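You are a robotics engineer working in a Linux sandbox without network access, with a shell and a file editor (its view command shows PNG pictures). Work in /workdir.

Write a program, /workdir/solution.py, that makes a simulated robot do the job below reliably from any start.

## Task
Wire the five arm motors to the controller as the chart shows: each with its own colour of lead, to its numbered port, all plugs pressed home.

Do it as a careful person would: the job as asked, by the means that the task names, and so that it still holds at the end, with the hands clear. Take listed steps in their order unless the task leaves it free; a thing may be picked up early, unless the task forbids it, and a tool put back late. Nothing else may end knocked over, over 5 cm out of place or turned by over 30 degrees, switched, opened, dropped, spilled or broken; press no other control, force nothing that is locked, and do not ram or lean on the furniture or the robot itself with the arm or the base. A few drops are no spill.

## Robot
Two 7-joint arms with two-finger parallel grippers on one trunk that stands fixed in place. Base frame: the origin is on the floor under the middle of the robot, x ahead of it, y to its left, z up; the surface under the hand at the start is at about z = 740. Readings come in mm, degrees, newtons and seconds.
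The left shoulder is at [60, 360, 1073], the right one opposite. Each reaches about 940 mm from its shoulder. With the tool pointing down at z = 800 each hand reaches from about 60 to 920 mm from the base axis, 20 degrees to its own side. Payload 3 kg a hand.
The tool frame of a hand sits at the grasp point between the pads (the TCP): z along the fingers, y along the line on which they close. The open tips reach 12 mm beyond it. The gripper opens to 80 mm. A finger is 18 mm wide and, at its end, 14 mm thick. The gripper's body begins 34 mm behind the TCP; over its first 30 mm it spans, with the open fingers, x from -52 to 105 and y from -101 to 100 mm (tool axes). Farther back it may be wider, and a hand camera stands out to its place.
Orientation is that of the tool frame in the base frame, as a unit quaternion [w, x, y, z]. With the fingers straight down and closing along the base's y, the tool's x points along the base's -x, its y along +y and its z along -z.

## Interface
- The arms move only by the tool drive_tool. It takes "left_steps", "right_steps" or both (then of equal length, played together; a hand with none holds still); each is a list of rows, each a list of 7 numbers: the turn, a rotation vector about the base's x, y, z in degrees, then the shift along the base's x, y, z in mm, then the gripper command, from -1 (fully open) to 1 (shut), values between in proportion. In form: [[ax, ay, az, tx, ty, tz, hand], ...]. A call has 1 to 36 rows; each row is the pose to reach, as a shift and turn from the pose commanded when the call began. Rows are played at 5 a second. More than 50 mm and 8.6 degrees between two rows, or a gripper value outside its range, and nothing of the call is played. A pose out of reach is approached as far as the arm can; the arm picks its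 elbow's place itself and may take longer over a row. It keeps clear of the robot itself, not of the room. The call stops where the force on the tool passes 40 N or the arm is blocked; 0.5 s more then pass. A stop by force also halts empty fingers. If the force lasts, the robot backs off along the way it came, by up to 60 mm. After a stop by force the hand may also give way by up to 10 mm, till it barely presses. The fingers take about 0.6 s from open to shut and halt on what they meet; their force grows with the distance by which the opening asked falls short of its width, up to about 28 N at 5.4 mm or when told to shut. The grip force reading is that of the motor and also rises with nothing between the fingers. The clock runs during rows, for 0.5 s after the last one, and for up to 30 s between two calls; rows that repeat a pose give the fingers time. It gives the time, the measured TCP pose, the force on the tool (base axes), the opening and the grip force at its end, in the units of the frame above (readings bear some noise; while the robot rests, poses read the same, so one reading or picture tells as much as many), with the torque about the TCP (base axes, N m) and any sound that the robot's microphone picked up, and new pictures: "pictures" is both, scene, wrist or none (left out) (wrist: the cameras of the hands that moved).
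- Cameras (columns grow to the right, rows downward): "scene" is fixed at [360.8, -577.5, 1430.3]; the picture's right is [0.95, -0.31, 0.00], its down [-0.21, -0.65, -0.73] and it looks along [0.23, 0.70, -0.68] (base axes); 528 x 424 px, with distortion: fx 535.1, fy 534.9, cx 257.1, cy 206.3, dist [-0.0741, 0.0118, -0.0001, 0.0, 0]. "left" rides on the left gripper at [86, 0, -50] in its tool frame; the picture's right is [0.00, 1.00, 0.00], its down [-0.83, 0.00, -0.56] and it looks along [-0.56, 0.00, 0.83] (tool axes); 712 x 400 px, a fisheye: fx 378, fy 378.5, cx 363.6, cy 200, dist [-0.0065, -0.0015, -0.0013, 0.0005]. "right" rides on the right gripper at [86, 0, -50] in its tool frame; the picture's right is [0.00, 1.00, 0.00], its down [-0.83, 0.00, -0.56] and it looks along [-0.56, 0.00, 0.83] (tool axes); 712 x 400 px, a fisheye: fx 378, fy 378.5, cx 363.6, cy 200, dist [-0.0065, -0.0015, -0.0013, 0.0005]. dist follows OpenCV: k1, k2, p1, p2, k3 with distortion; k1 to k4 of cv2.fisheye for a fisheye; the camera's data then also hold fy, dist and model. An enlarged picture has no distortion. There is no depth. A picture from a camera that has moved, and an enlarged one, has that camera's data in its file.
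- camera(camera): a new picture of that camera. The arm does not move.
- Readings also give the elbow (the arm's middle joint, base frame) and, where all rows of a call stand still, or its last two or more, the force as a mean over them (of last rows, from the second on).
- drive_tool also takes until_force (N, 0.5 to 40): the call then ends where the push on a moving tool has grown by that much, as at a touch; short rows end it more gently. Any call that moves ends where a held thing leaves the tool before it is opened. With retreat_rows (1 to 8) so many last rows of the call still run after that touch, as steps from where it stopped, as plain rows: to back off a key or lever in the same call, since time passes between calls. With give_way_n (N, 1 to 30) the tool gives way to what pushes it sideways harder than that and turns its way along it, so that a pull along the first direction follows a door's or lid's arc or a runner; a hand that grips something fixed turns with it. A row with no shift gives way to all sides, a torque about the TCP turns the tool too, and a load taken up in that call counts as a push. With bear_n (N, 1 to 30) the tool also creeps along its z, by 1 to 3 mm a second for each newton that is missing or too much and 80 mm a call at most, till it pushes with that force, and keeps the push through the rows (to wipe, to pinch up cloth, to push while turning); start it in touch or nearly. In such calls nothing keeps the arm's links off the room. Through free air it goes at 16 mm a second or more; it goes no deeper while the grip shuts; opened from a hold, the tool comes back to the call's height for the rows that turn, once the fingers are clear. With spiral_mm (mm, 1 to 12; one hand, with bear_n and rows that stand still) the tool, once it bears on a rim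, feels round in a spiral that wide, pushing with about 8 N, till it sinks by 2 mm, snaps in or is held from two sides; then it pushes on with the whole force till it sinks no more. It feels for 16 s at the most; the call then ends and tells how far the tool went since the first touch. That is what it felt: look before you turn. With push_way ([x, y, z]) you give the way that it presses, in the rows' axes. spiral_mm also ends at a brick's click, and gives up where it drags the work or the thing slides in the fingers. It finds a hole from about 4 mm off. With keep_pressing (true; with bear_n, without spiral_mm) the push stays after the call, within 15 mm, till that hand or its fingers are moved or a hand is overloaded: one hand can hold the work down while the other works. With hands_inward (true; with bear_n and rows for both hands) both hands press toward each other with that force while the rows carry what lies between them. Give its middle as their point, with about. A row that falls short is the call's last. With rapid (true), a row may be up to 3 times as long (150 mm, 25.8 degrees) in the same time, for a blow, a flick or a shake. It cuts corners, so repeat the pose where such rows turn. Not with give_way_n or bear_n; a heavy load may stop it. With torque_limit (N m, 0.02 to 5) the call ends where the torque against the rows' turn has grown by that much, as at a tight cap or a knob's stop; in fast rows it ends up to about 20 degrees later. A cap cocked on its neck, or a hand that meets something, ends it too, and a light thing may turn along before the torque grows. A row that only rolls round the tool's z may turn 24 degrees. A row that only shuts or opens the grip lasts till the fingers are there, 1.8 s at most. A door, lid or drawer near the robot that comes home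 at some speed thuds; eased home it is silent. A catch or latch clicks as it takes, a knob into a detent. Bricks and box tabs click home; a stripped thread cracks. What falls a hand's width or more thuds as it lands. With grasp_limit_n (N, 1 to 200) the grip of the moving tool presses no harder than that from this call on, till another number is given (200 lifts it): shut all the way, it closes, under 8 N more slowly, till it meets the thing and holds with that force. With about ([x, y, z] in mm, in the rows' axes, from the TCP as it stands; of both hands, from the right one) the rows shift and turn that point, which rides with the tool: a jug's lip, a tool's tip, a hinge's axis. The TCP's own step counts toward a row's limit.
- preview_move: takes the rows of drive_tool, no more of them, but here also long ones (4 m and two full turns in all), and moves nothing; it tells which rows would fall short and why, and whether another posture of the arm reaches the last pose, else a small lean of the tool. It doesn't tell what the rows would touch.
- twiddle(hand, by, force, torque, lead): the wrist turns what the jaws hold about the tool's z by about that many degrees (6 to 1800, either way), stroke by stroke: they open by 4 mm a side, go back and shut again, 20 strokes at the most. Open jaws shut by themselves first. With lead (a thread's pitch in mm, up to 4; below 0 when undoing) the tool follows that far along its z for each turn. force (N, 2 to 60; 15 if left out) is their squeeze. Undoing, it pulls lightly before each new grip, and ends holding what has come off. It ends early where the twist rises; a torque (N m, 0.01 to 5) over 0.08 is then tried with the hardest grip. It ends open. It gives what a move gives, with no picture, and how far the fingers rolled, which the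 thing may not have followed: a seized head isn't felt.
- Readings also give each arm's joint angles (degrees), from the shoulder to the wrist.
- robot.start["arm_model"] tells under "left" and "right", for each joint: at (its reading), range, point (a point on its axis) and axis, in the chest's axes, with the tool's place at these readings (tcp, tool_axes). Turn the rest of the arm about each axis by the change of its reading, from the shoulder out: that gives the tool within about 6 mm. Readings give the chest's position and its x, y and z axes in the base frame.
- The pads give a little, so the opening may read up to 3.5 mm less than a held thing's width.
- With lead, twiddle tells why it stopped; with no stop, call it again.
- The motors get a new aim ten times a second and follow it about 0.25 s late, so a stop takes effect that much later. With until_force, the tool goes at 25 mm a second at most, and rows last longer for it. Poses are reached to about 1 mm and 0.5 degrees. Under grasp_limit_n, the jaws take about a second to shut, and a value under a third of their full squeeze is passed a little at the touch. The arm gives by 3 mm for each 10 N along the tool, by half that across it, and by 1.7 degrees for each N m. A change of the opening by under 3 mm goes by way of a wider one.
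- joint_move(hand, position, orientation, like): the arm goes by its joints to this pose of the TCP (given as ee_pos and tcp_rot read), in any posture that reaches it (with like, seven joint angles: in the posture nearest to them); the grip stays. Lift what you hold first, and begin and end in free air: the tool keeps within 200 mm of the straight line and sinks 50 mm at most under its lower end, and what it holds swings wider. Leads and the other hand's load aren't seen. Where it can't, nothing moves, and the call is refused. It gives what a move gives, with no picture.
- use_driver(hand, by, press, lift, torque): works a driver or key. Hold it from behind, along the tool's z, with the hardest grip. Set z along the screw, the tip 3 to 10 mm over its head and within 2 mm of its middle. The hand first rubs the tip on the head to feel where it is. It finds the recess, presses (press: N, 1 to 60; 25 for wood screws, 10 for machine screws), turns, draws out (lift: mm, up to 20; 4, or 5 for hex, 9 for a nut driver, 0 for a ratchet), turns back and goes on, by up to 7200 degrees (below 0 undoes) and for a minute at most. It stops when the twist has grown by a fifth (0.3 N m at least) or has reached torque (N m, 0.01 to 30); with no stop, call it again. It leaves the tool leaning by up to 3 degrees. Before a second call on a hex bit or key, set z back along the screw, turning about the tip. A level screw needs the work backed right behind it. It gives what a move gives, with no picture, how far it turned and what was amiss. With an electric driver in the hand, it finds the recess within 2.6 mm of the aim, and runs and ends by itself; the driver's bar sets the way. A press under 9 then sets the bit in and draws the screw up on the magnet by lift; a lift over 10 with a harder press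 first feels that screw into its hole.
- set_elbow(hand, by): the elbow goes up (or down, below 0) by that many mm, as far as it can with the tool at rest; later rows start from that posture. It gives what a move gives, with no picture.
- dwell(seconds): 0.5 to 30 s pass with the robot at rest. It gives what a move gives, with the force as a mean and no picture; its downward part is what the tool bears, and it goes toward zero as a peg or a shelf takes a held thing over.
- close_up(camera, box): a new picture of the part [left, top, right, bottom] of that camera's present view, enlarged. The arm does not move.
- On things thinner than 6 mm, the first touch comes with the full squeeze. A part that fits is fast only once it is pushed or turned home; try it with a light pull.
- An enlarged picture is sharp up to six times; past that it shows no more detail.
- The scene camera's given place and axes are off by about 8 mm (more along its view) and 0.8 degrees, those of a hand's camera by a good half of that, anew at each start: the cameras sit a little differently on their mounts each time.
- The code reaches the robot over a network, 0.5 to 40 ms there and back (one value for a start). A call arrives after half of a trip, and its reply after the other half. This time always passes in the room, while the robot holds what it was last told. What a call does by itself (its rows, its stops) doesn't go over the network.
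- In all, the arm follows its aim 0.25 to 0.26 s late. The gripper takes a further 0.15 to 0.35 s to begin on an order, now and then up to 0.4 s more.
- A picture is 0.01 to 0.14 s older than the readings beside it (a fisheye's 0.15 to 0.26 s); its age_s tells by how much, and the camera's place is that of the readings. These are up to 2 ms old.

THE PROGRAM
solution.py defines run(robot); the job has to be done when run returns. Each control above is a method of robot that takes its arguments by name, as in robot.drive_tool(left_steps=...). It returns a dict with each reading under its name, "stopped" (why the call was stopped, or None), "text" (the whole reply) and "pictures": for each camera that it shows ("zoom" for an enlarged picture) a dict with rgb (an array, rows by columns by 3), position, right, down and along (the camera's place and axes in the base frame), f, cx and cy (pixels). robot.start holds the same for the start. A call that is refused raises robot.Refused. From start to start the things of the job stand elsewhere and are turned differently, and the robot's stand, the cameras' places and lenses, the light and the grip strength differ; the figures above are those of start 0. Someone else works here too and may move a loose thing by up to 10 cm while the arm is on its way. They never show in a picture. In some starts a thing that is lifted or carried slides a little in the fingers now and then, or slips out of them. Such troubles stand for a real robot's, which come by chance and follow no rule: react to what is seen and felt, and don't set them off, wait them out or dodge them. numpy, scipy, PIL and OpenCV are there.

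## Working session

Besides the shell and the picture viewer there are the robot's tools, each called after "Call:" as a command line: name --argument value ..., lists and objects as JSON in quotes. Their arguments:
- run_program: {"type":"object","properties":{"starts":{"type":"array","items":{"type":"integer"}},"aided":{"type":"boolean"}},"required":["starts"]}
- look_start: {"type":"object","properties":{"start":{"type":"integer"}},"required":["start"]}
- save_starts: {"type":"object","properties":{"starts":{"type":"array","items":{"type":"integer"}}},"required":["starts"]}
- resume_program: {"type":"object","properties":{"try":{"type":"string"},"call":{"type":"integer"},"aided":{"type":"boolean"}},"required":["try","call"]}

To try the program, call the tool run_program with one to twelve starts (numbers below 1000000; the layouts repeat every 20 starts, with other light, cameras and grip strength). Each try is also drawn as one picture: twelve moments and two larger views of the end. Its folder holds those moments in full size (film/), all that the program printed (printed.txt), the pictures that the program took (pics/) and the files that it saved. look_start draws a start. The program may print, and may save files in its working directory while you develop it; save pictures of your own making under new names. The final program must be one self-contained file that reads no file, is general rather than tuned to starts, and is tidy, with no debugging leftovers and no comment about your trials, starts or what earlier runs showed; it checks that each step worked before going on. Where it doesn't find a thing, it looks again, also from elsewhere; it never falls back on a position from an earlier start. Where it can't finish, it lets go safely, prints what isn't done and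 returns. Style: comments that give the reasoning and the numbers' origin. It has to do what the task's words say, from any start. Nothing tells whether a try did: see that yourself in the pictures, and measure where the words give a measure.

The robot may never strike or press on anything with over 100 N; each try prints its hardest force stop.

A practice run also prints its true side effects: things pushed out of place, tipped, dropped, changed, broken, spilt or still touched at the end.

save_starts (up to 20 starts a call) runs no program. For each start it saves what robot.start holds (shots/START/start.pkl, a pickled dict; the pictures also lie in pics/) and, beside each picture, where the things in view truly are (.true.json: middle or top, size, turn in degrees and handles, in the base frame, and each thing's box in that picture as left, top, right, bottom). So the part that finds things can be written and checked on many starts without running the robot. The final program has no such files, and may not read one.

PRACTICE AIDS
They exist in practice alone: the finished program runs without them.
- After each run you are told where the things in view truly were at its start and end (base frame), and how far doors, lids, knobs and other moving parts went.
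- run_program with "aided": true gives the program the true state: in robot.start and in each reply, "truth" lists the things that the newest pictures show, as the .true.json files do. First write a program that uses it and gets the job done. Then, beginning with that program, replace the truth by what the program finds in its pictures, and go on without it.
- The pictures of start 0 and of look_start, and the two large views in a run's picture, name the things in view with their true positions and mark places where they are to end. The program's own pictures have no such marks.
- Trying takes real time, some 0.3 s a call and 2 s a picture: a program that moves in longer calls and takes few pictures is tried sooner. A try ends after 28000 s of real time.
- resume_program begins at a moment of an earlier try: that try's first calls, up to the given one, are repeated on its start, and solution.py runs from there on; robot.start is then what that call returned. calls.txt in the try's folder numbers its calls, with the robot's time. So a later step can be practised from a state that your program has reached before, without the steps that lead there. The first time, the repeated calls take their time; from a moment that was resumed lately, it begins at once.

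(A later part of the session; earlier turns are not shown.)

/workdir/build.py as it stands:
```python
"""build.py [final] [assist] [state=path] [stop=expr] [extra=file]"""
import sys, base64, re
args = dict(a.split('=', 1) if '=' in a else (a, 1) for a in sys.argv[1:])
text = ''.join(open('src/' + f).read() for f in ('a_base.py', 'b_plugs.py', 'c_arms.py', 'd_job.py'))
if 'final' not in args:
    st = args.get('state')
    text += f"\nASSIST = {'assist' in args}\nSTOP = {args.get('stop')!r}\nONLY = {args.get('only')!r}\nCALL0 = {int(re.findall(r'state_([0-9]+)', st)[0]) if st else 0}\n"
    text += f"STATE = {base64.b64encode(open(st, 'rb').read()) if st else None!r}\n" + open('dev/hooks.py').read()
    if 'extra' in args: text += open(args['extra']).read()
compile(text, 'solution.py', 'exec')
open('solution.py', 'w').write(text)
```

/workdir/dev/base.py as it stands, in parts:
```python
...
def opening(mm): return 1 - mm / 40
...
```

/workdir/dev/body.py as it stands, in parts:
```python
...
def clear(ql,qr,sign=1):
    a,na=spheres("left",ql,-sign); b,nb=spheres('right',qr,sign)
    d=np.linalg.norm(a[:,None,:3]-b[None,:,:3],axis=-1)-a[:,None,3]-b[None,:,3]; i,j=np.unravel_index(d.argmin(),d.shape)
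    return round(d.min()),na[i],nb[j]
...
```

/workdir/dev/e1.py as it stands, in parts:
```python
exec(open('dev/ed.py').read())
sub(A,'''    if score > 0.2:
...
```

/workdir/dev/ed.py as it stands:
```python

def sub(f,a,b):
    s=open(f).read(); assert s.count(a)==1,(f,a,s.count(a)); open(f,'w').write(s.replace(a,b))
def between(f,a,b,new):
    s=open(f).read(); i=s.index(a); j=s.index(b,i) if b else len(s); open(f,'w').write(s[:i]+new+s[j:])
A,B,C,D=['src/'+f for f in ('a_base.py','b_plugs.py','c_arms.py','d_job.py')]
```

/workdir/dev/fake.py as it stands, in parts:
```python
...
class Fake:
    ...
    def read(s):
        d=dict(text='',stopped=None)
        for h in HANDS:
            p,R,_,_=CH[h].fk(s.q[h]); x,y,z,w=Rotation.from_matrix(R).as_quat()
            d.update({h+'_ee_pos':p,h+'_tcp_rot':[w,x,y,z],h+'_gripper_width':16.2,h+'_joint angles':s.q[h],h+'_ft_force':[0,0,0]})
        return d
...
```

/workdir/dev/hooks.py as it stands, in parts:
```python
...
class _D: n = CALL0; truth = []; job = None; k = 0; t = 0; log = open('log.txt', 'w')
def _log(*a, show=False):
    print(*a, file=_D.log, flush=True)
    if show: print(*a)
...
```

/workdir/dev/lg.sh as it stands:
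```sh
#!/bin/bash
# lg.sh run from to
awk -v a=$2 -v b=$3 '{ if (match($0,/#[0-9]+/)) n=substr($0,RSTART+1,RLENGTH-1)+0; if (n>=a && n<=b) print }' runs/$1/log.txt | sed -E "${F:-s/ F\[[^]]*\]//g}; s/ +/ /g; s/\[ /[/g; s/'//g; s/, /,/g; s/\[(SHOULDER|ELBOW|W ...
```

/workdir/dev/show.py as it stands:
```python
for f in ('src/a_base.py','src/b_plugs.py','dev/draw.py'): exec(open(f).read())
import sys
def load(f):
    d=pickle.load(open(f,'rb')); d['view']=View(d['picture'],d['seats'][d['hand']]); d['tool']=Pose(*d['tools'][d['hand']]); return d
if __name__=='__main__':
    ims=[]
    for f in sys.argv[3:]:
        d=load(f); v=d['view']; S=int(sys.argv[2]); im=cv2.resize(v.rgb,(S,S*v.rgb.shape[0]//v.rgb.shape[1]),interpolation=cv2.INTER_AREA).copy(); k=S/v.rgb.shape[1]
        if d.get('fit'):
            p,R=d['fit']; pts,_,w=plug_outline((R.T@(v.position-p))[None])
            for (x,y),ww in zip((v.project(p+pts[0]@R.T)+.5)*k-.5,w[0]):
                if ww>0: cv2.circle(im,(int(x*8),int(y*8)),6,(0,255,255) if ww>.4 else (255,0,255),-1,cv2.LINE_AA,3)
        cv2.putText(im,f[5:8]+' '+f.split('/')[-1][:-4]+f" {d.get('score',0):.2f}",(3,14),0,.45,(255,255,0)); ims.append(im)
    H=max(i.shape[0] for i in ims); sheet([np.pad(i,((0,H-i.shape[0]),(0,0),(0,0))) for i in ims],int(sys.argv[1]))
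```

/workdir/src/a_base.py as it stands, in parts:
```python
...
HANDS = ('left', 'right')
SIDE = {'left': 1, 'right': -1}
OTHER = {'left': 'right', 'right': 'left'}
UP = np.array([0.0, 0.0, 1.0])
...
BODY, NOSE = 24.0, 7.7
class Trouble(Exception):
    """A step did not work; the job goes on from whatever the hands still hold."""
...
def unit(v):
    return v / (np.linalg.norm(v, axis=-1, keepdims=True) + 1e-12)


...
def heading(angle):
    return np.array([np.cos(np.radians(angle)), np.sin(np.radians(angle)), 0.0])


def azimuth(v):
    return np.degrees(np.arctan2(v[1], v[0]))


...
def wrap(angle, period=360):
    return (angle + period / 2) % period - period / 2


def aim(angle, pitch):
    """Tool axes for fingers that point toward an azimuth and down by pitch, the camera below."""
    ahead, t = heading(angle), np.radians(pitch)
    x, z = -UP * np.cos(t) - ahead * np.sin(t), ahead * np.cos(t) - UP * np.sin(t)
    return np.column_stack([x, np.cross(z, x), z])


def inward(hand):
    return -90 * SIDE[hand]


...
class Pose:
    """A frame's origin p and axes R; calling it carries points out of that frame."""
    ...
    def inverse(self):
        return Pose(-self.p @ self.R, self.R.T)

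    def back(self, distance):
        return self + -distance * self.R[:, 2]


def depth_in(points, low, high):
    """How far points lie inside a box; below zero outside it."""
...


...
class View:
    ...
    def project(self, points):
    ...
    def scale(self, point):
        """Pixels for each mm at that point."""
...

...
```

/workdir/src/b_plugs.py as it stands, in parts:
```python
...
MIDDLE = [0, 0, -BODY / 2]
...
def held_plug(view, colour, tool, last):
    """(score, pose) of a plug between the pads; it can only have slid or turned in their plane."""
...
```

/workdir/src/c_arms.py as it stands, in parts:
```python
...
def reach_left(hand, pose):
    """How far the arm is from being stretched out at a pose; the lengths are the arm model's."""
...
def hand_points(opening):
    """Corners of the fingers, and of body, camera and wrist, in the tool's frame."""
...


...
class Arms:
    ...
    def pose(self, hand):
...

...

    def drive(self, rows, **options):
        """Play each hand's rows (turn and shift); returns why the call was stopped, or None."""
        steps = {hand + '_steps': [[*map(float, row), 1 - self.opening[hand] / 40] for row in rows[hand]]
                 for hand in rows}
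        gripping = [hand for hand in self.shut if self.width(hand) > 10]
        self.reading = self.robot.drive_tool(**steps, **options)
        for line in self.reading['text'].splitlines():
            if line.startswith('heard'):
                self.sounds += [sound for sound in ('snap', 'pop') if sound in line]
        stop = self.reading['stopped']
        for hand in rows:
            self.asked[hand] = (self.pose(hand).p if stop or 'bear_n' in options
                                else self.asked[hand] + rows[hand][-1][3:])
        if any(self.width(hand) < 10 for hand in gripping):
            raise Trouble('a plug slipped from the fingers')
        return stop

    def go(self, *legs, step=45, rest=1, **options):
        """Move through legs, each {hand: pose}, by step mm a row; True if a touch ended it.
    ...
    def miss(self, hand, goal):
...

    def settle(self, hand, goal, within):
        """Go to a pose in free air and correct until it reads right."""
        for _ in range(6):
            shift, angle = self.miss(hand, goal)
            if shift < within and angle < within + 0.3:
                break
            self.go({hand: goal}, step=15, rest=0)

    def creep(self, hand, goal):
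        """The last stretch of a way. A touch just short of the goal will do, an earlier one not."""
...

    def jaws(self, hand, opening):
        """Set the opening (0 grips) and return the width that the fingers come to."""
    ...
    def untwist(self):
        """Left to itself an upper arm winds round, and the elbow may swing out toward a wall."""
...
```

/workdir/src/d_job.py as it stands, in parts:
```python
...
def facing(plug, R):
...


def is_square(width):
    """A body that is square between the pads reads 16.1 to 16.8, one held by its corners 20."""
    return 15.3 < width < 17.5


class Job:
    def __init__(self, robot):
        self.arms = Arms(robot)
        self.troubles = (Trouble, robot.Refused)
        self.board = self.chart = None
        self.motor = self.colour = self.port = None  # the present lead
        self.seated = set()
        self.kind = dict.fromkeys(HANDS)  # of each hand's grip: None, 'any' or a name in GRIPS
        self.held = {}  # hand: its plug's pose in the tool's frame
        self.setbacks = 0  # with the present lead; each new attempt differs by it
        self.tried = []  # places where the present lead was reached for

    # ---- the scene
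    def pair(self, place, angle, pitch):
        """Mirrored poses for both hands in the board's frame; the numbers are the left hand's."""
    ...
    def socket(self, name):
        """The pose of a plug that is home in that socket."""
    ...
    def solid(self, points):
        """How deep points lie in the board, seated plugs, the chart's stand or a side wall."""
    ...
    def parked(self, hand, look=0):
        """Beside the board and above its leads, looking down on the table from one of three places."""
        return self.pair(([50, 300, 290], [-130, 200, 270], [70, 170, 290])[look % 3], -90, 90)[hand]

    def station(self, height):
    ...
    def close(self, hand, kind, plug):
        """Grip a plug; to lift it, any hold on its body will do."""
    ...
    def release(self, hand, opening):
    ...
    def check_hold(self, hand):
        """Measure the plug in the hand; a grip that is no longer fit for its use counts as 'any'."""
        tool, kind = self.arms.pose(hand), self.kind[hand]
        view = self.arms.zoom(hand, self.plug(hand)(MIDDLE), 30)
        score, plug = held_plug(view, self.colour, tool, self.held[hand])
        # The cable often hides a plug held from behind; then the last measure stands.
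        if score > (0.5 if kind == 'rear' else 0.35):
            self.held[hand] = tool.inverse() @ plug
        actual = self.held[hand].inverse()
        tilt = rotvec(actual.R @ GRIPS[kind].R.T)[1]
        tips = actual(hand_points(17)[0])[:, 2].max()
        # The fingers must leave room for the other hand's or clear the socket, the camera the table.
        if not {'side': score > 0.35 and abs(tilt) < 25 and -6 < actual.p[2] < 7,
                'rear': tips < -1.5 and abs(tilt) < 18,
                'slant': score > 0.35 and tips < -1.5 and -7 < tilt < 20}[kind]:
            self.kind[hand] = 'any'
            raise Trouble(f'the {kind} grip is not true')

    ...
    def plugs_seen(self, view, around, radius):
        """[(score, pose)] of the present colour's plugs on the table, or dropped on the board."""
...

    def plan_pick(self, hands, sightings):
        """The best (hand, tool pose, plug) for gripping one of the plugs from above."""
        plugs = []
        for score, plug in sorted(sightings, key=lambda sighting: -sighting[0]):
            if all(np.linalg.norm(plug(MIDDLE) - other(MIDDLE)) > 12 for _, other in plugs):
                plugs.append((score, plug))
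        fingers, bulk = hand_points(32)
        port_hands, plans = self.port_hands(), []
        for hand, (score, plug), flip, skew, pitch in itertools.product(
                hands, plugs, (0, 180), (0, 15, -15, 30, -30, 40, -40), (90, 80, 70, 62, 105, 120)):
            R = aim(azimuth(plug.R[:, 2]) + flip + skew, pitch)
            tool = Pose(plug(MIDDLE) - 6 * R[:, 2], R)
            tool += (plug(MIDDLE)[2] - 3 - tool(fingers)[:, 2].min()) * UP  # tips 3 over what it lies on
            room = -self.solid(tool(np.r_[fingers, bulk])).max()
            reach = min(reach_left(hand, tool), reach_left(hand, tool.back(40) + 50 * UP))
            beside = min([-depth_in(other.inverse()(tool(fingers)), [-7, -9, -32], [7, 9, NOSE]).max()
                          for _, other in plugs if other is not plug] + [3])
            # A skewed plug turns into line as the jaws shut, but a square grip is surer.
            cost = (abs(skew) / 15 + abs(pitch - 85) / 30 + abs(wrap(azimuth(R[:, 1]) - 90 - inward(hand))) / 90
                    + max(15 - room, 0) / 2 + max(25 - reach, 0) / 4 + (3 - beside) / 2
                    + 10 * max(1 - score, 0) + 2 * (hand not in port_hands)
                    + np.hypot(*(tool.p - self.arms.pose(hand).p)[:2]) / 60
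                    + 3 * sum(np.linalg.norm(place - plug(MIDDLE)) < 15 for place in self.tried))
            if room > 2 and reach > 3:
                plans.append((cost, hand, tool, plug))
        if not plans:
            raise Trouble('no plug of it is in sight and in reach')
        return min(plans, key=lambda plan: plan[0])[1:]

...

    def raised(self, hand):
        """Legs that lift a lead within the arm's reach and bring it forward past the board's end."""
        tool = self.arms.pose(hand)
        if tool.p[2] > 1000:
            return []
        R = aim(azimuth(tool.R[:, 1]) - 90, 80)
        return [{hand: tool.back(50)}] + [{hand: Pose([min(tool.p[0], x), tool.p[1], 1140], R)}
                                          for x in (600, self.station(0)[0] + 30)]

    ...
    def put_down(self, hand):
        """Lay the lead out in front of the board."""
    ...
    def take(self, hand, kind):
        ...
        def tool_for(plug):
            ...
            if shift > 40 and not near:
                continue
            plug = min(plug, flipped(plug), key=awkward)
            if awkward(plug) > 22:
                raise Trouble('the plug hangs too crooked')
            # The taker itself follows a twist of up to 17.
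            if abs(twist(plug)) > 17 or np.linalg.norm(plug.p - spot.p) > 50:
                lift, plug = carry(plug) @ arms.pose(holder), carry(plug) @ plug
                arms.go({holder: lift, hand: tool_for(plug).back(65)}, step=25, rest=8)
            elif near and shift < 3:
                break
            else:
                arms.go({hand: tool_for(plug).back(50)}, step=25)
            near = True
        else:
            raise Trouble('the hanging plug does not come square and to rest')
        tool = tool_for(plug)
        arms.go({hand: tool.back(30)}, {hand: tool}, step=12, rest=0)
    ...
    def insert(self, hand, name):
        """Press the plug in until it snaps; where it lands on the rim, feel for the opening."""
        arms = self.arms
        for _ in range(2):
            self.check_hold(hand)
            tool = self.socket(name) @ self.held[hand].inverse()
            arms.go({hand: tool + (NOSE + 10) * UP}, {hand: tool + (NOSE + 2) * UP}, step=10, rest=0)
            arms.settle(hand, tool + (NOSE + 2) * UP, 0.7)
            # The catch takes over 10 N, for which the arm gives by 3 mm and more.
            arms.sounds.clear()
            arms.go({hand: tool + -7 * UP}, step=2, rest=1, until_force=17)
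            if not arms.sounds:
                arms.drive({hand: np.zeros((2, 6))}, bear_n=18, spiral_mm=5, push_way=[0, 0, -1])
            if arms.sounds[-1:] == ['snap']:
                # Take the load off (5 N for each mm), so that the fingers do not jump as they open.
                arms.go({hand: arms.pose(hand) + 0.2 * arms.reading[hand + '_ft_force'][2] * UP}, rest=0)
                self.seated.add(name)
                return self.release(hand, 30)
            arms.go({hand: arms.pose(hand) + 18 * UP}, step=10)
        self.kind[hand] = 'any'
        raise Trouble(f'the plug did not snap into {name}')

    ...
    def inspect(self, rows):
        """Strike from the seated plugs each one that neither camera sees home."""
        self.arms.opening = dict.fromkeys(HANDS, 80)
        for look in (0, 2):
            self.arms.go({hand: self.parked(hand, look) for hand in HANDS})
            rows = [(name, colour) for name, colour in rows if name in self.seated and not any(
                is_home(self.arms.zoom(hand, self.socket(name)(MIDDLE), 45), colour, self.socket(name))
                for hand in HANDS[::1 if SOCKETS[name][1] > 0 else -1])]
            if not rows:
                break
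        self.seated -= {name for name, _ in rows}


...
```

```bash
cd /workdir && cat > /tmp/e.py <<'E'
exec(open('dev/ed.py').read())
sub(D,'''        score, plug = held_plug(view, self.colour, tool, self.held[hand])
        # The cable often hides a plug held from behind; then the last measure stands.
        if score > (0.5 if kind == 'rear' else 0.35):
            self.held[hand] = tool.inverse() @ plug
''','''        score, plug = held_plug(view, self.colour, tool, self.held[hand])
        # The cable partly hides a plug held from behind, so that its distance comes out 2 to 5
        # wrong. The measure that the other hand took stands unless the plug has plainly moved.
        ends = [[0, 0, -BODY], [0, 0, 0]]
        moved = np.linalg.norm(view.project(plug(ends)) - view.project(self.plug(hand)(ends)), axis=-1).max()
        if (score > 0.5 and moved > 2.5 * view.scale(plug.p)) if kind == 'rear' else score > 0.35:
            self.held[hand] = tool.inverse() @ plug
''')
sub(D,'''                arms.go({holder: lift, hand: tool_for(plug).back(65)}, step=25, rest=8)
''','''                # A cable at rest may not pass on a mere turn, but it follows a light tug.
                arms.go({holder: lift + 15 * UP, hand: tool_for(plug).back(65)}, {holder: lift}, step=25, rest=8)
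''')
between(D,'''        for _ in range(2):
            self.check_hold(hand)
            tool = self.socket(name)''','''            if arms.sounds[-1:] == ['snap']''','''        for spiral in (5, 9):
            self.check_hold(hand)
            tool = self.socket(name) @ self.held[hand].inverse()
            arms.go({hand: tool + (NOSE + 10) * UP}, {hand: tool + (NOSE + 4) * UP}, step=10, rest=0)
            arms.settle(hand, tool + (NOSE + 4) * UP, 0.7)
            # The catch takes over 10 N, for which the arm gives by 3 mm and more.
            arms.sounds.clear()
            arms.go({hand: tool + -7 * UP}, step=2, rest=1, until_force=17)
            if not arms.sounds:
                arms.drive({hand: np.zeros((2, 6))}, bear_n=18, spiral_mm=spiral, push_way=[0, 0, -1])
''')
sub(C,'''        """Go to a pose in free air and correct until it reads right."""
        for _ in range(6):
            shift, angle = self.miss(hand, goal)
            if shift < within and angle < within + 0.3:
                break
''','''        """Correct the pose until it reads right, but never against a touch (noise is under 2 N)."""
        for _ in range(6):
            shift, angle = self.miss(hand, goal)
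            if (shift < within and angle < within + 0.3) or np.linalg.norm(self.force(hand)) > 3:
                break
''')
sub(C,'''    def drive(self, rows, **options):''','''    def force(self, hand):
        return self.reading[hand + '_ft_force']

    def drive(self, rows, **options):''')
sub(D,"0.2 * arms.reading[hand + '_ft_force'][2] * UP","0.2 * arms.force(hand)[2] * UP")
sub(D,'''        self.tried = []  # places where the present lead was reached for
''','''        self.tried = []  # places where the fingers came down for the present lead
''')
sub(D,'''        """Beside the board and above its leads, looking down on the table from one of three places."""
        return self.pair(([50, 300, 290], [-130, 200, 270], [70, 170, 290])[look % 3], -90, 90)[hand]
''','''        """High up, looking down beside the board, on it, in front of it or farther out."""
        return self.pair(([50, 300, 290], [70, 170, 290], [-130, 200, 270], [0, 390, 290])[look], -90, 90)[hand]
''')
sub(D,"for look in (0, 2):","for look in (0, 1):")
between(D,'''    def plan_pick(self, hands, sightings):''','''    def raised(self, hand):''','''    def times_tried(self, place):
        return sum(np.linalg.norm((place - other)[:2]) < 15 for other in self.tried)

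    def plan_pick(self, hands, sightings):
        """The best (hand, landing pose, gripping pose, plug) for taking a plug from above.

        Where a neighbour leaves no room for a finger, the fingers land ahead of the nose and
        slide back along the plug, which pushes the neighbour off.
        """
        plugs = []
        for score, plug in sorted(sightings, key=lambda sighting: -sighting[0]):
            if all(np.linalg.norm(plug(MIDDLE) - other(MIDDLE)) > 12 for _, other in plugs):
                plugs.append((score, plug))
        fingers, bulk = hand_points(32)
        port_hands, plans = self.port_hands(), []
        ways = [(skew, 0) for skew in (0, 15, -15, 30, -30, 40, -40)] + [(0, 36)]
        for hand, (score, plug), flip, (skew, slide), pitch in itertools.product(
                hands, plugs, (0, 180), ways, (90, 80, 70, 62, 105, 120)):
            R = aim(azimuth(plug.R[:, 2]) + flip + skew, pitch)
            tool = Pose(plug(MIDDLE) - 6 * R[:, 2], R)
            tool += (plug(MIDDLE)[2] - 3 - tool(fingers)[:, 2].min()) * UP  # tips 3 over what it lies on
            landing = tool + slide * heading(azimuth(plug.R[:, 2]))
            room = -max(self.solid(pose(np.r_[fingers, bulk])).max() for pose in (landing, tool))
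            reach = min(reach_left(hand, pose) for pose in (tool, landing, hover(landing)))
            beside = min([-depth_in(other.inverse()(landing(fingers)), [-7, -9, -32], [7, 9, NOSE]).max()
                          for _, other in plugs if other is not plug] + [2])
            # A skewed plug turns into line as the jaws shut, but a square grip is surer.
            cost = (abs(skew) / 15 + abs(pitch - 85) / 30 + abs(wrap(azimuth(R[:, 1]) - 90 - inward(hand))) / 90
                    + max(15 - room, 0) / 2 + max(25 - reach, 0) / 4 + 2 * (2 - beside) + slide / 12
                    + 10 * max(1 - score, 0) + 2 * (hand not in port_hands)
                    + np.hypot(*(tool.p - self.arms.pose(hand).p)[:2]) / 60 + 4 * self.times_tried(landing.p))
            if room > 2 and reach > 3:
                plans.append((cost, hand, landing, tool, plug))
        if not plans:
            raise Trouble('no plug of it is in sight and in reach')
        return min(plans, key=lambda plan: plan[0])[1:]

    def pick(self):
        """Lift the lead by one plug."""
        arms, sightings = self.arms, []
        arms.opening = dict.fromkeys(HANDS, 50)
        # Print and glints pass for a white plug up to a score of 1; without a better one, look on.
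        for look in range(4):
            arms.go({hand: self.parked(hand, look) for hand in HANDS})
            arms.untwist()
            sightings += [sighting for hand in HANDS for sighting in
                          self.plugs_seen(arms.look(hand), self.board([30, 130 * SIDE[hand], 0]), 350)]
            if any(score > 1 and not self.times_tried(plug(MIDDLE)) for score, plug in sightings):
                break
        hand, landing, tool, plug = self.plan_pick(HANDS, sightings)
        arms.opening[hand] = 32
        try:
            # The lead may be moved meanwhile: go down only on what a near view confirms.
            for _ in range(4):
                above = max(hover(landing).p[2] + 70, self.board.p[2] + 150)
                arms.go(*[{hand: pose + max(above - pose.p[2], 0) * UP} for pose in (arms.pose(hand), hover(landing))],
                        {hand: hover(landing), OTHER[hand]: self.parked(OTHER[hand])})
                _, landing, tool, plug = self.plan_pick([hand], self.plugs_seen(arms.look(hand), plug(MIDDLE), 130))
                shift, angle = arms.miss(hand, hover(landing))
                if shift < 25 and angle < 35:
                    break
            else:
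                raise Trouble('it does not lie still')
        finally:
            self.tried.append(landing.p)
        arms.go({hand: landing.back(55)}, {hand: landing.back(30)}, step=20, rest=0)
        arms.creep(hand, landing)
        if np.any(landing.p != tool.p):
            arms.creep(hand, tool)
        self.close(hand, 'any', facing(plug, tool.R))

''')
sub(D,'''def is_square(width):''','''def hover(tool):
    """Where a hand takes its last look before it goes down to a pose."""
    return tool.back(40) + 50 * UP


def is_square(width):''')
E
python3 /tmp/e.py; cat dev/t11.py; cat dev/t13.py; F='s/ q\[[^]]*\]//g' dev/lg.sh 025_start40 225 262
```

```text
import sys
src=open('src/a_base.py').read()+open('src/b_plugs.py').read()
for a,b in zip(sys.argv[1::2],sys.argv[2::2]):
    assert a in src,a; src=src.replace(a,b)
exec(src); exec(open('dev/draw.py').read())
def load(f):
    d=pickle.load(open(f,'rb')); d['view']=View(d['picture'],d['seats'][d['hand']]); return d
E=[];_fit=fit_plug; ranks=[]
for f in sorted(f for f in glob.glob('runs/0*/*hang*.pkl') if int(f[5:8])>=11):
    if '016_start20/027' in f or '018_start20/023' in f: continue
    d=load(f); v=d['view']; g=d['guess']; g=Pose(*g) if isinstance(g,tuple) else Pose(g,aim(inward(d['hand']),90)).back(-12)
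    T=[t for t in d['truth'] if t['name']==d['colour']+' plug']
    if not T: continue
    t=min(T,key=lambda t:np.linalg.norm(g.p-t['centre'])); sight=unit(t['centre']-v.position)
    def fit_plug(view,colour,seeds,slack):
        if len(seeds)>40: ranks.append(sum(np.linalg.norm(np.cross(s([0,0,-8])-t['centre'],sight))<6 and abs((s([0,0,-8])-t['centre'])@sight)<20 for s in seeds))
        return _fit(view,colour,seeds,slack)
    s,q=hanging_plug(v,d['colour'],g); e=q([0,0,-8])-t['centre']
    E.append((s,e@sight,np.linalg.norm(np.cross(e,sight)),wrap(azimuth(q.R[:,1])-t['yaw'],180),np.degrees(np.arccos(-q.R[2,2]))-t.get('tilt',0),COLOURS.index(d['colour']),np.linalg.norm(t['centre']-v.position)))
    if s<.55 or np.linalg.norm(e)>12 or abs(E[-1][3])>12: print('BAD',f,np.array(E[-1]))
E=np.array(E); print('good seeds',np.sort(ranks)[:10],'min score',np.sort(E[:,0])[:4].round(2).tolist())
for c in set(E[:,5]):
  for near in (1,0):
    e=E[(E[:,5]==c)&((E[:,6]<165)==near)]; print(COLOURS[int(c)],'near' if near else 'far',len(e),'score %.2f depth %.1f+-%.1f lat %.1f yaw %.1f tilt %.1f'%(e[:,0].mean(),e[:,1].mean(),e[:,1].std(),np.median(e[:,2]),np.sqrt((e[:,3]**2).mean()),np.sqrt((e[:,4]**2).mean())))
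exec(open('dev/show.py').read().split("if __name__")[0])
_fit=fit_plug; ims=[]
for f in sys.argv[1:]:
    d=load(f); v=d['view']; g=Pose(*d['guess']); T=[t for t in d['truth'] if t['name']==d['colour']+' plug']; t=min(T,key=lambda t:np.linalg.norm(g.p-t['centre']))
    seeds=[Pose(t['centre'], turn(heading(a) * t.get('tilt', 0)) @ aim(y, 90)).back(-8) for a in range(0, 360, 30) for y in range(0,180,20)]
    s,q=_fit(v,d['colour'],seeds,[3,3,3,10,10,10]); print(f,'true fit',round(s,2),q([0,0,-8])-t['centre'],'ratio',np.linalg.norm(q(MIDDLE)-v.position)/np.linalg.norm(g(MIDDLE)-v.position))
    ims.append(overlay(v,q,300,f'{s:.2f}')); sight=unit(q(MIDDLE)-v.position)
    def fit_plug(view,colour,seeds,slack):
        if len(seeds)>40:
            e=[(k,np.linalg.norm(np.cross(s(MIDDLE)-q(MIDDLE),sight)).round(1),((s(MIDDLE)-q(MIDDLE))@sight).round(),np.degrees(np.arccos(s.R[:,2]@q.R[:,2])).round()) for k,s in enumerate(seeds)]
            print('  ',[tuple(map(float,x)) for x in sorted(e,key=lambda x:x[1]+abs(x[2])/5+x[3]/8)[:4]])
        return _fit(view,colour,seeds,slack)
    print('  ',hanging_plug(v,d['colour'],g)[0])
sheet(ims,5)
 #225 t469.9 n1 r [630.4,-259.7,1080.9] F[-0.1,0.1,0.4] w34.4 e-343
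 #226 t470.8 n2 r [630.4,-259.7,1080.9] F[0.1,-0.2,-0.1] w34.4 e-343
STEP #226 t470.8 red {left: None,right: None}  23:49:46
 #227 t473.1 n9 l [452.2,240.1,1059.7] F[-0.4,0.4,0.0] w50.2 e345 r [450.6,-159.4,1059.1] F[0.1,0.2,0.8] w50.4 e-350
 lying #228 0.5s [(1.37,641,288,-102),(1.39,667,285,-108)] | true [(641.0,288.0,746.0,-14.0),(668.0,285.0,746.0,-20.0)]
 lying #229 0.3s [] | true [(641.0,288.0,746.0,-14.0),(668.0,285.0,746.0,-20.0)]
 #230 t481.2 n15 l [668.4,289.4,845.2] F[-0.7,0.8,0.3] w32.1 e349 r [630.7,-259.2,1080.3] F[0.2,0.2,-0.4] w50.4 e-342
 lying #231 0.4s [(1.34,668,286,-110),(1.17,641,288,-105)] | true [(641.0,288.0,746.0,-14.0),(668.0,285.0,746.0,-20.0)]
 #232 t483.6 n7 l [669.5,290.0,784.7] F[0.7,0.0,0.7] w32.1 e350
 #233 t485.8 n9 {until_force: 7} l [668.8,290.2,764.2] F[-0.1,-0.4,0.5] w32.1 e352
 NOTE #233 ["stopped in row 8 (left hand): the force on the tool changed by as much as was asked; the commanded pose now lies on the rows line,as far along as the tool got"]
REGROUP #233 t485.8 red setbacks 2 afresh False {left: None,right: None} 
 #234 t487.2 n1 l [668.8,290.2,764.3] F[0.5,-0.1,-0.6] w34.1 e352
 #235 t490.7 n15 l [631.9,340.3,1079.2] F[0.0,0.3,0.5] w34.1 e358
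 #236 t491.8 n1 r [630.5,-259.1,1080.5] F[-0.7,0.6,0.2] w34.2 e-342
 #237 t492.7 n2 r [630.5,-259.1,1080.5] F[0.1,-0.1,-0.2] w34.2 e-342
STEP #237 t492.7 red {left: None,right: None}  23:50:17
 #238 t494.6 n7 l [652.6,209.7,1081.0] F[0.8,-0.4,-0.3] w50.2 e336 r [651.2,-128.5,1080.0] F[-0.1,0.3,-0.3] w50.4 e-311
 lying #239 0.2s [] | true [(641.0,288.0,746.0,-11.0),(668.0,285.0,746.0,-20.0)]
 lying #240 0.3s [] | true [(641.0,288.0,746.0,-11.0),(668.0,285.0,746.0,-20.0)]
REGROUP #240 t494.6 red setbacks 3 afresh True {left: None,right: None} 
 #241 t499.8 n1 r [651.2,-128.7,1080.2] F[0.6,0.0,-0.2] w34.3 e-310
 #242 t502.2 n10 r [630.6,-260.5,1078.5] F[0.7,0.1,-0.3] w34.3 e-344
 #243 t503.1 n1 l [652.6,209.9,1081.2] F[-0.5,0.1,-0.6] w34.3 e336
 #244 t505.7 n10 l [630.0,340.2,1078.5] F[-0.3,-0.2,0.2] w34.3 e359
STEP #244 t505.7 red {left: None,right: None}  23:50:35
 #245 t507.1 n2 l [631.6,340.6,1079.4] F[-0.6,0.0,0.4] w50.1 e359 r [630.6,-260.4,1079.6] F[-0.1,1.1,-0.3] w50.5 e-345
 lying #246 0.6s [(1.2,640,289,-100),(1.13,668,286,-110)] | true [(641.0,288.0,746.0,-11.0),(668.0,285.0,746.0,-20.0)]
 lying #247 0.2s [] | true [(641.0,288.0,746.0,-11.0),(668.0,285.0,746.0,-20.0)]
 #248 t514.7 n10 l [641.7,292.4,846.1] F[0.5,0.6,-0.4] w32.1 e356 r [630.1,-259.5,1079.6] F[0.0,-0.1,0.5] w50.5 e-345
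 lying #249 0.4s [(1.34,641,289,-101),(1.24,668,286,-108)] | true [(641.0,288.0,746.0,-11.0),(668.0,285.0,746.0,-20.0)]
 #250 t517.2 n7 l [641.4,293.1,784.6] F[0.1,0.4,0.2] w32.1 e355
 #251 t519.2 n9 {until_force: 7} l [642.0,292.3,764.2] F[1.1,0.1,-0.4] w32.1 e353
 NOTE #251 ["stopped in row 8 (left hand): the force on the tool changed by as much as was asked; the commanded pose now lies on the rows line,as far along as the tool got"]
REGROUP #251 t519.2 red setbacks 4 afresh False {left: None,right: None} 
 #252 t520.4 n1 l [642.2,293.0,764.3] F[0.3,0.5,-0.2] w34.2 e353
 #253 t523.9 n15 l [630.4,341.3,1079.9] F[-0.2,-0.3,-0.5] w34.2 e358
 #254 t525.0 n1 r [630.4,-259.4,1080.6] F[0.2,0.5,-0.4] w34.5 e-345
 #255 t525.9 n2 r [630.4,-259.4,1080.2] F[-0.8,0.1,0.1] w34.5 e-341
STEP #255 t525.9 red {left: None,right: None}  23:51:06
 #256 t528.2 n9 l [451.8,241.1,1060.1] F[-0.1,-0.5,0.4] w50.1 e344 r [449.5,-159.0,1059.6] F[-0.7,0.5,-0.2] w50.1 e-349
 lying #257 0.4s [(1.39,640,288,-102),(1.4,667,285,-110)] | true [(641.0,288.0,746.0,-11.0),(668.0,285.0,746.0,-21.0)]
 lying #258 0.3s [] | true [(641.0,288.0,746.0,-11.0),(668.0,285.0,746.0,-21.0)]
 #259 t536.2 n15 l [669.0,288.5,844.8] F[-0.3,-0.1,-0.4] w32.2 e354 r [631.2,-261.6,1079.2] F[1.0,0.1,1.0] w50.1 e-341
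 lying #260 0.4s [(1.31,668,286,-110),(1.16,641,289,-102)] | true [(641.0,288.0,746.0,-11.0),(668.0,285.0,746.0,-21.0)]
 #261 t538.7 n7 l [668.3,288.6,785.3] F[0.0,-0.2,-0.7] w32.2 e354
 #262 t540.9 n10 {until_force: 7} l [669.8,289.3,764.1] F[0.1,1.8,0.4] w32.2 e352
 NOTE #262 ["stopped in row 9 (left hand): the force on the tool changed by as much as was asked; the commanded pose now lies on the rows line,as far along as the tool got"]
REGROUP #262 t540.9 red setbacks 5 afresh False {left: None,right: None} 
```

```bash
cd /workdir && cat > /tmp/exp_crowd.py <<'E'

_pick = Job.pick; _D.crowded = set()
def pick(self):
    _pick(self)
    if self.colour in _D.crowded: return
    _D.crowded.add(self.colour)
    arms = self.arms; hand = [h for h in HANDS if self.kind[h]][0]; tool = arms.pose(hand)
    T = sorted([np.array(t['centre']) for t in _D.truth if t['name'] == self.colour + ' plug'], key=lambda c: np.linalg.norm(c - tool.p))
    way = (T[1] - T[0]) * [1, 1, 0]; d = np.linalg.norm(way)
    arms.go({hand: tool + 2 * UP + unit(way) * (d - 31)}, step=8)
    self.release(hand, 24); arms.go({hand: arms.pose(hand).back(30)}, step=10)
    arms.jaws(hand, 0); arms.shut.clear()
    # push the first plug on with shut fingers
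    p = arms.pose(hand); at = tool + unit(way) * (d - 31 - 27)
    arms.go({hand: at.back(30)}, {hand: at}, {hand: at + unit(way) * (4.5 + 31 - {'yellow': 26, 'green': 19, 'white': 23, 'red': 18, 'blue': 27}[self.colour])}, {hand: at.back(30)}, step=8)
    arms.go({hand: arms.pose(hand) + 150 * UP}); self.tried.clear()
Job.pick = pick
_take = Job.take
def take(self, hand, kind):
    _take(self, hand, kind)
    _log('PICKED', self.colour, show=True)
    self.release(hand, 50); self.arms.go({hand: self.arms.pose(hand).back(80)}, {hand: self.parked(hand)})
    self.put_down(OTHER[hand]); self.seated |= {self.motor, self.port}
Job.take = take
E
python3 build.py only=green,blue,red extra=/tmp/exp_crowd.py
```

```text
(no output)
```

Call:
run_program --starts '[40,31]' --aided true

```text
start 40: the program ran to its end; ended at 335 s after 185 calls; force stops 0; side effects: none; picture: runs/027_start40/film.png
truly, at the start (base frame, mm): red motor lead middle [683.0, 361.0, 743.0]; red plug middle [641.0, 287.0, 746.0], turned -14.0 degrees; red plug middle [684.0, 276.0, 746.0], turned -15.0 degrees; yellow motor lead middle [700.0, -257.0, 743.0]; yellow plug middle [644.0, -193.0, 746.0], turned 26.0 degrees; yellow plug middle [684.0, -174.0, 746.0], turned 26.0 degrees; green motor lead middle [503.0, 362.0, 743.0]; green plug middle [510.0, 277.0, 746.0], turned 21.0 degrees; green plug middle [552.0, 293.0, 746.0], turned 20.0 degrees; blue motor lead middle [529.0, -159.0, 743.0]; blue plug middle [465.0, -104.0, 746.0], turned 35.0 degrees; blue plug middle [501.0, -79.0, 746.0], turned 35.0 degrees; white motor lead middle [779.0, 315.0, 743.0]; white plug middle [777.0, 230.0, 746.0], turned 14.0 degrees; white plug middle [820.0, 240.0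, 746.0], turned 14.0 degrees; rumpled club t-shirt middle [610.0, -471.0, 777.0]
truly, at the end (base frame, mm): red motor lead middle [469.0, 17.0, 746.0]; red plug middle [410.0, 127.0, 746.0], turned -145.0 degrees; red plug middle [430.0, -100.0, 758.0], turned -26.0 degrees; yellow motor lead middle [700.0, -257.0, 743.0]; yellow plug middle [644.0, -193.0, 746.0], turned 26.0 degrees; yellow plug middle [684.0, -174.0, 746.0], turned 26.0 degrees; green motor lead middle [429.0, 16.0, 743.0]; green plug middle [439.0, -113.0, 746.0], turned 11.0 degrees; green plug middle [500.0, 125.0, 746.0], turned 142.0 degrees; blue motor lead middle [451.0, 5.0, 750.0]; blue plug middle [524.0, 104.0, 746.0], turned -39.0 degrees; blue plug middle [482.0, -108.0, 748.0], turned -152.0 degrees; white motor lead middle [779.0, 315.0, 743.0]; white plug middle [777.0, 230.0, 746.0], turned 14.0 degrees; white plug middle [820.0, 240.0, 746.0], turned 14.0 degrees; wiring chart middle [859.0, -21.0, 873.0], turned -90.0 degrees
  calibrated (array([581. ,  40.3, 789.9]), np.float64(-0.07), {'left': array([-2.7, -0.1,  3.7, -0.4, -0.1,  0.2]), 'right': array([ 3.9,  1. , -4. , -0.1, -0.1, -0.2])}) from [581.3  33.3 790. ] in 5.6s
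  chart [767.6 -22.7 739.9] WAr2 SHy4 ELg1 WRb5 GRw3
PICKED green
red lead: the hand touched something
REGROUP #82 t156.4 red setbacks 1 afresh False {'left': None, 'right': None} ['ELBOW', '1']
PICKED red
blue lead: the hand touched something
REGROUP #116 t232.8 blue setbacks 1 afresh False {'left': None, 'right': None} ['WAIST', '2', 'ELBOW', '1']
PICKED blue
  home #161 green [581.   40.3 789.9] False
  home #162 green [581.   40.3 789.9] False
  home #163 green [690.1 164.1 789.9] False
  home #164 green [690.1 164.1 789.9] False
  home #165 red [581.1 164.3 789.9] False
  home #166 red [581.1 164.3 789.9] False
  home #167 red [690.1 102.1 789.9] False
  home #168 red [690.1 102.1 789.9] False
  home #169 blue [580.9 -21.7 789.9] False
  home #170 blue [580.9 -21.7 789.9] False
  home #171 blue [689.8 -83.9 789.9] False
  home #172 blue [689.8 -83.9 789.9] False
  home #174 green [581.   40.3 789.9] False
  home #175 green [581.   40.3 789.9] False
  home #176 green [690.1 164.1 789.9] False
  home #177 green [690.1 164.1 789.9] False
  home #178 red [581.1 164.3 789.9] False
  home #179 red [581.1 164.3 789.9] False
  home #180 red [690.1 102.1 789.9] False
  home #181 red [690.1 102.1 789.9] False
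  home #182 blue [580.9 -21.7 789.9] False
  home #183 blue [580.9 -21.7 789.9] False
  home #184 blue [689.8 -83.9 789.9] False
  home #185 blue [689.8 -83.9 789.9] False
stopped by hook
END #185 t334.2 real 659s cpu 74s []

start 31: the program ran to its end; ended at 326 s after 168 calls; force stops 0; side effects: none; picture: runs/027_start31/film.png
truly, at the start (base frame, mm): red motor lead middle [711.0, 305.0, 743.0]; red plug middle [686.0, 224.0, 746.0], turned -2.0 degrees; red plug middle [730.0, 223.0, 746.0], turned -2.0 degrees; yellow motor lead middle [708.0, -322.0, 743.0]; yellow plug middle [704.0, -236.0, 746.0], turned -13.0 degrees; yellow plug middle [747.0, -246.0, 746.0], turned -13.0 degrees; green motor lead middle [561.0, 280.0, 743.0]; green plug middle [523.0, 205.0, 746.0], turned -12.0 degrees; green plug middle [566.0, 196.0, 746.0], turned -12.0 degrees; blue motor lead middle [650.0, -312.0, 743.0]; blue plug middle [608.0, -239.0, 746.0], turned 14.0 degrees; blue plug middle [651.0, -227.0, 746.0], turned 17.0 degrees; white motor lead middle [840.0, 309.0, 743.0]; white plug middle [812.0, 229.0, 746.0], turned -4.0 degrees; white plug middle [856.0, 226.0, 746.0], turned -4.0 degrees
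truly, at the end (base frame, mm): red motor lead middle [456.0, 29.0, 745.0]; red plug middle [482.0, -97.0, 746.0], turned 17.0 degrees; red plug middle [513.0, 144.0, 746.0], turned 148.0 degrees; yellow motor lead middle [708.0, -322.0, 743.0]; yellow plug middle [704.0, -236.0, 746.0], turned -13.0 degrees; yellow plug middle [747.0, -246.0, 746.0], turned -13.0 degrees; green motor lead middle [460.0, 9.0, 743.0]; green plug middle [506.0, -104.0, 746.0], turned 29.0 degrees; green plug middle [517.0, 118.0, 746.0], turned 144.0 degrees; blue motor lead middle [502.0, -5.0, 747.0]; blue plug middle [431.0, -104.0, 747.0], turned 135.0 degrees; blue plug middle [463.0, 109.0, 747.0], turned 30.0 degrees; white motor lead middle [840.0, 309.0, 743.0]; white plug middle [812.0, 229.0, 746.0], turned -4.0 degrees; white plug middle [856.0, 226.0, 746.0], turned -4.0 degrees; wiring chart middle [902.0, -83.0, 873.0], turned -91.0 degrees
  calibrated (array([630.7, -10.1, 789.7]), np.float64(-0.1), {'left': array([-1.7,  0.6, -0.1, -0.2,  0.2,  0.3]), 'right': array([ 1.8, -0.7, -4.7,  0.2, -0.4,  0.3])}) from [630.7  -9.3 790. ] in 6.2s
  chart [812.9 -82.5 739.7] WAr2 SHy4 ELg1 WRb5 GRw3
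PICKED green
PICKED red
blue lead: the hand touched something
REGROUP #117 t259.2 blue setbacks 1 afresh False {'left': None, 'right': None} ['ELBOW', '1', '2', 'WAIST']
PICKED blue
  home #144 green [630.7 -10.1 789.7] False
  home #145 green [630.7 -10.1 789.7] False
  home #146 green [739.9 113.7 789.7] False
  home #147 green [739.9 113.7 789.7] False
  home #148 red [630.9 113.9 789.7] False
  home #149 red [630.9 113.9 789.7] False
  home #150 red [739.8  51.7 789.7] False
  home #151 red [739.8  51.7 789.7] False
  home #152 blue [630.6 -72.1 789.7] False
  home #153 blue [630.6 -72.1 789.7] False
  home #154 blue [ 739.5 -134.3  789.7] False
  home #155 blue [ 739.5 -134.3  789.7] False
  home #157 green [630.7 -10.1 789.7] False
  home #158 green [630.7 -10.1 789.7] False
  home #159 green [739.9 113.7 789.7] False
  home #160 green [739.9 113.7 789.7] False
  home #161 red [630.9 113.9 789.7] False
  home #162 red [630.9 113.9 789.7] False
  home #163 red [739.8  51.7 789.7] False
  home #164 red [739.8  51.7 789.7] False
  home #165 blue [630.6 -72.1 789.7] False
  home #166 blue [630.6 -72.1 789.7] False
  home #167 blue [ 739.5 -134.3  789.7] False
  home #168 blue [ 739.5 -134.3  789.7] False
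stopped by hook
END #168 t324.8 real 637s cpu 85s []
```

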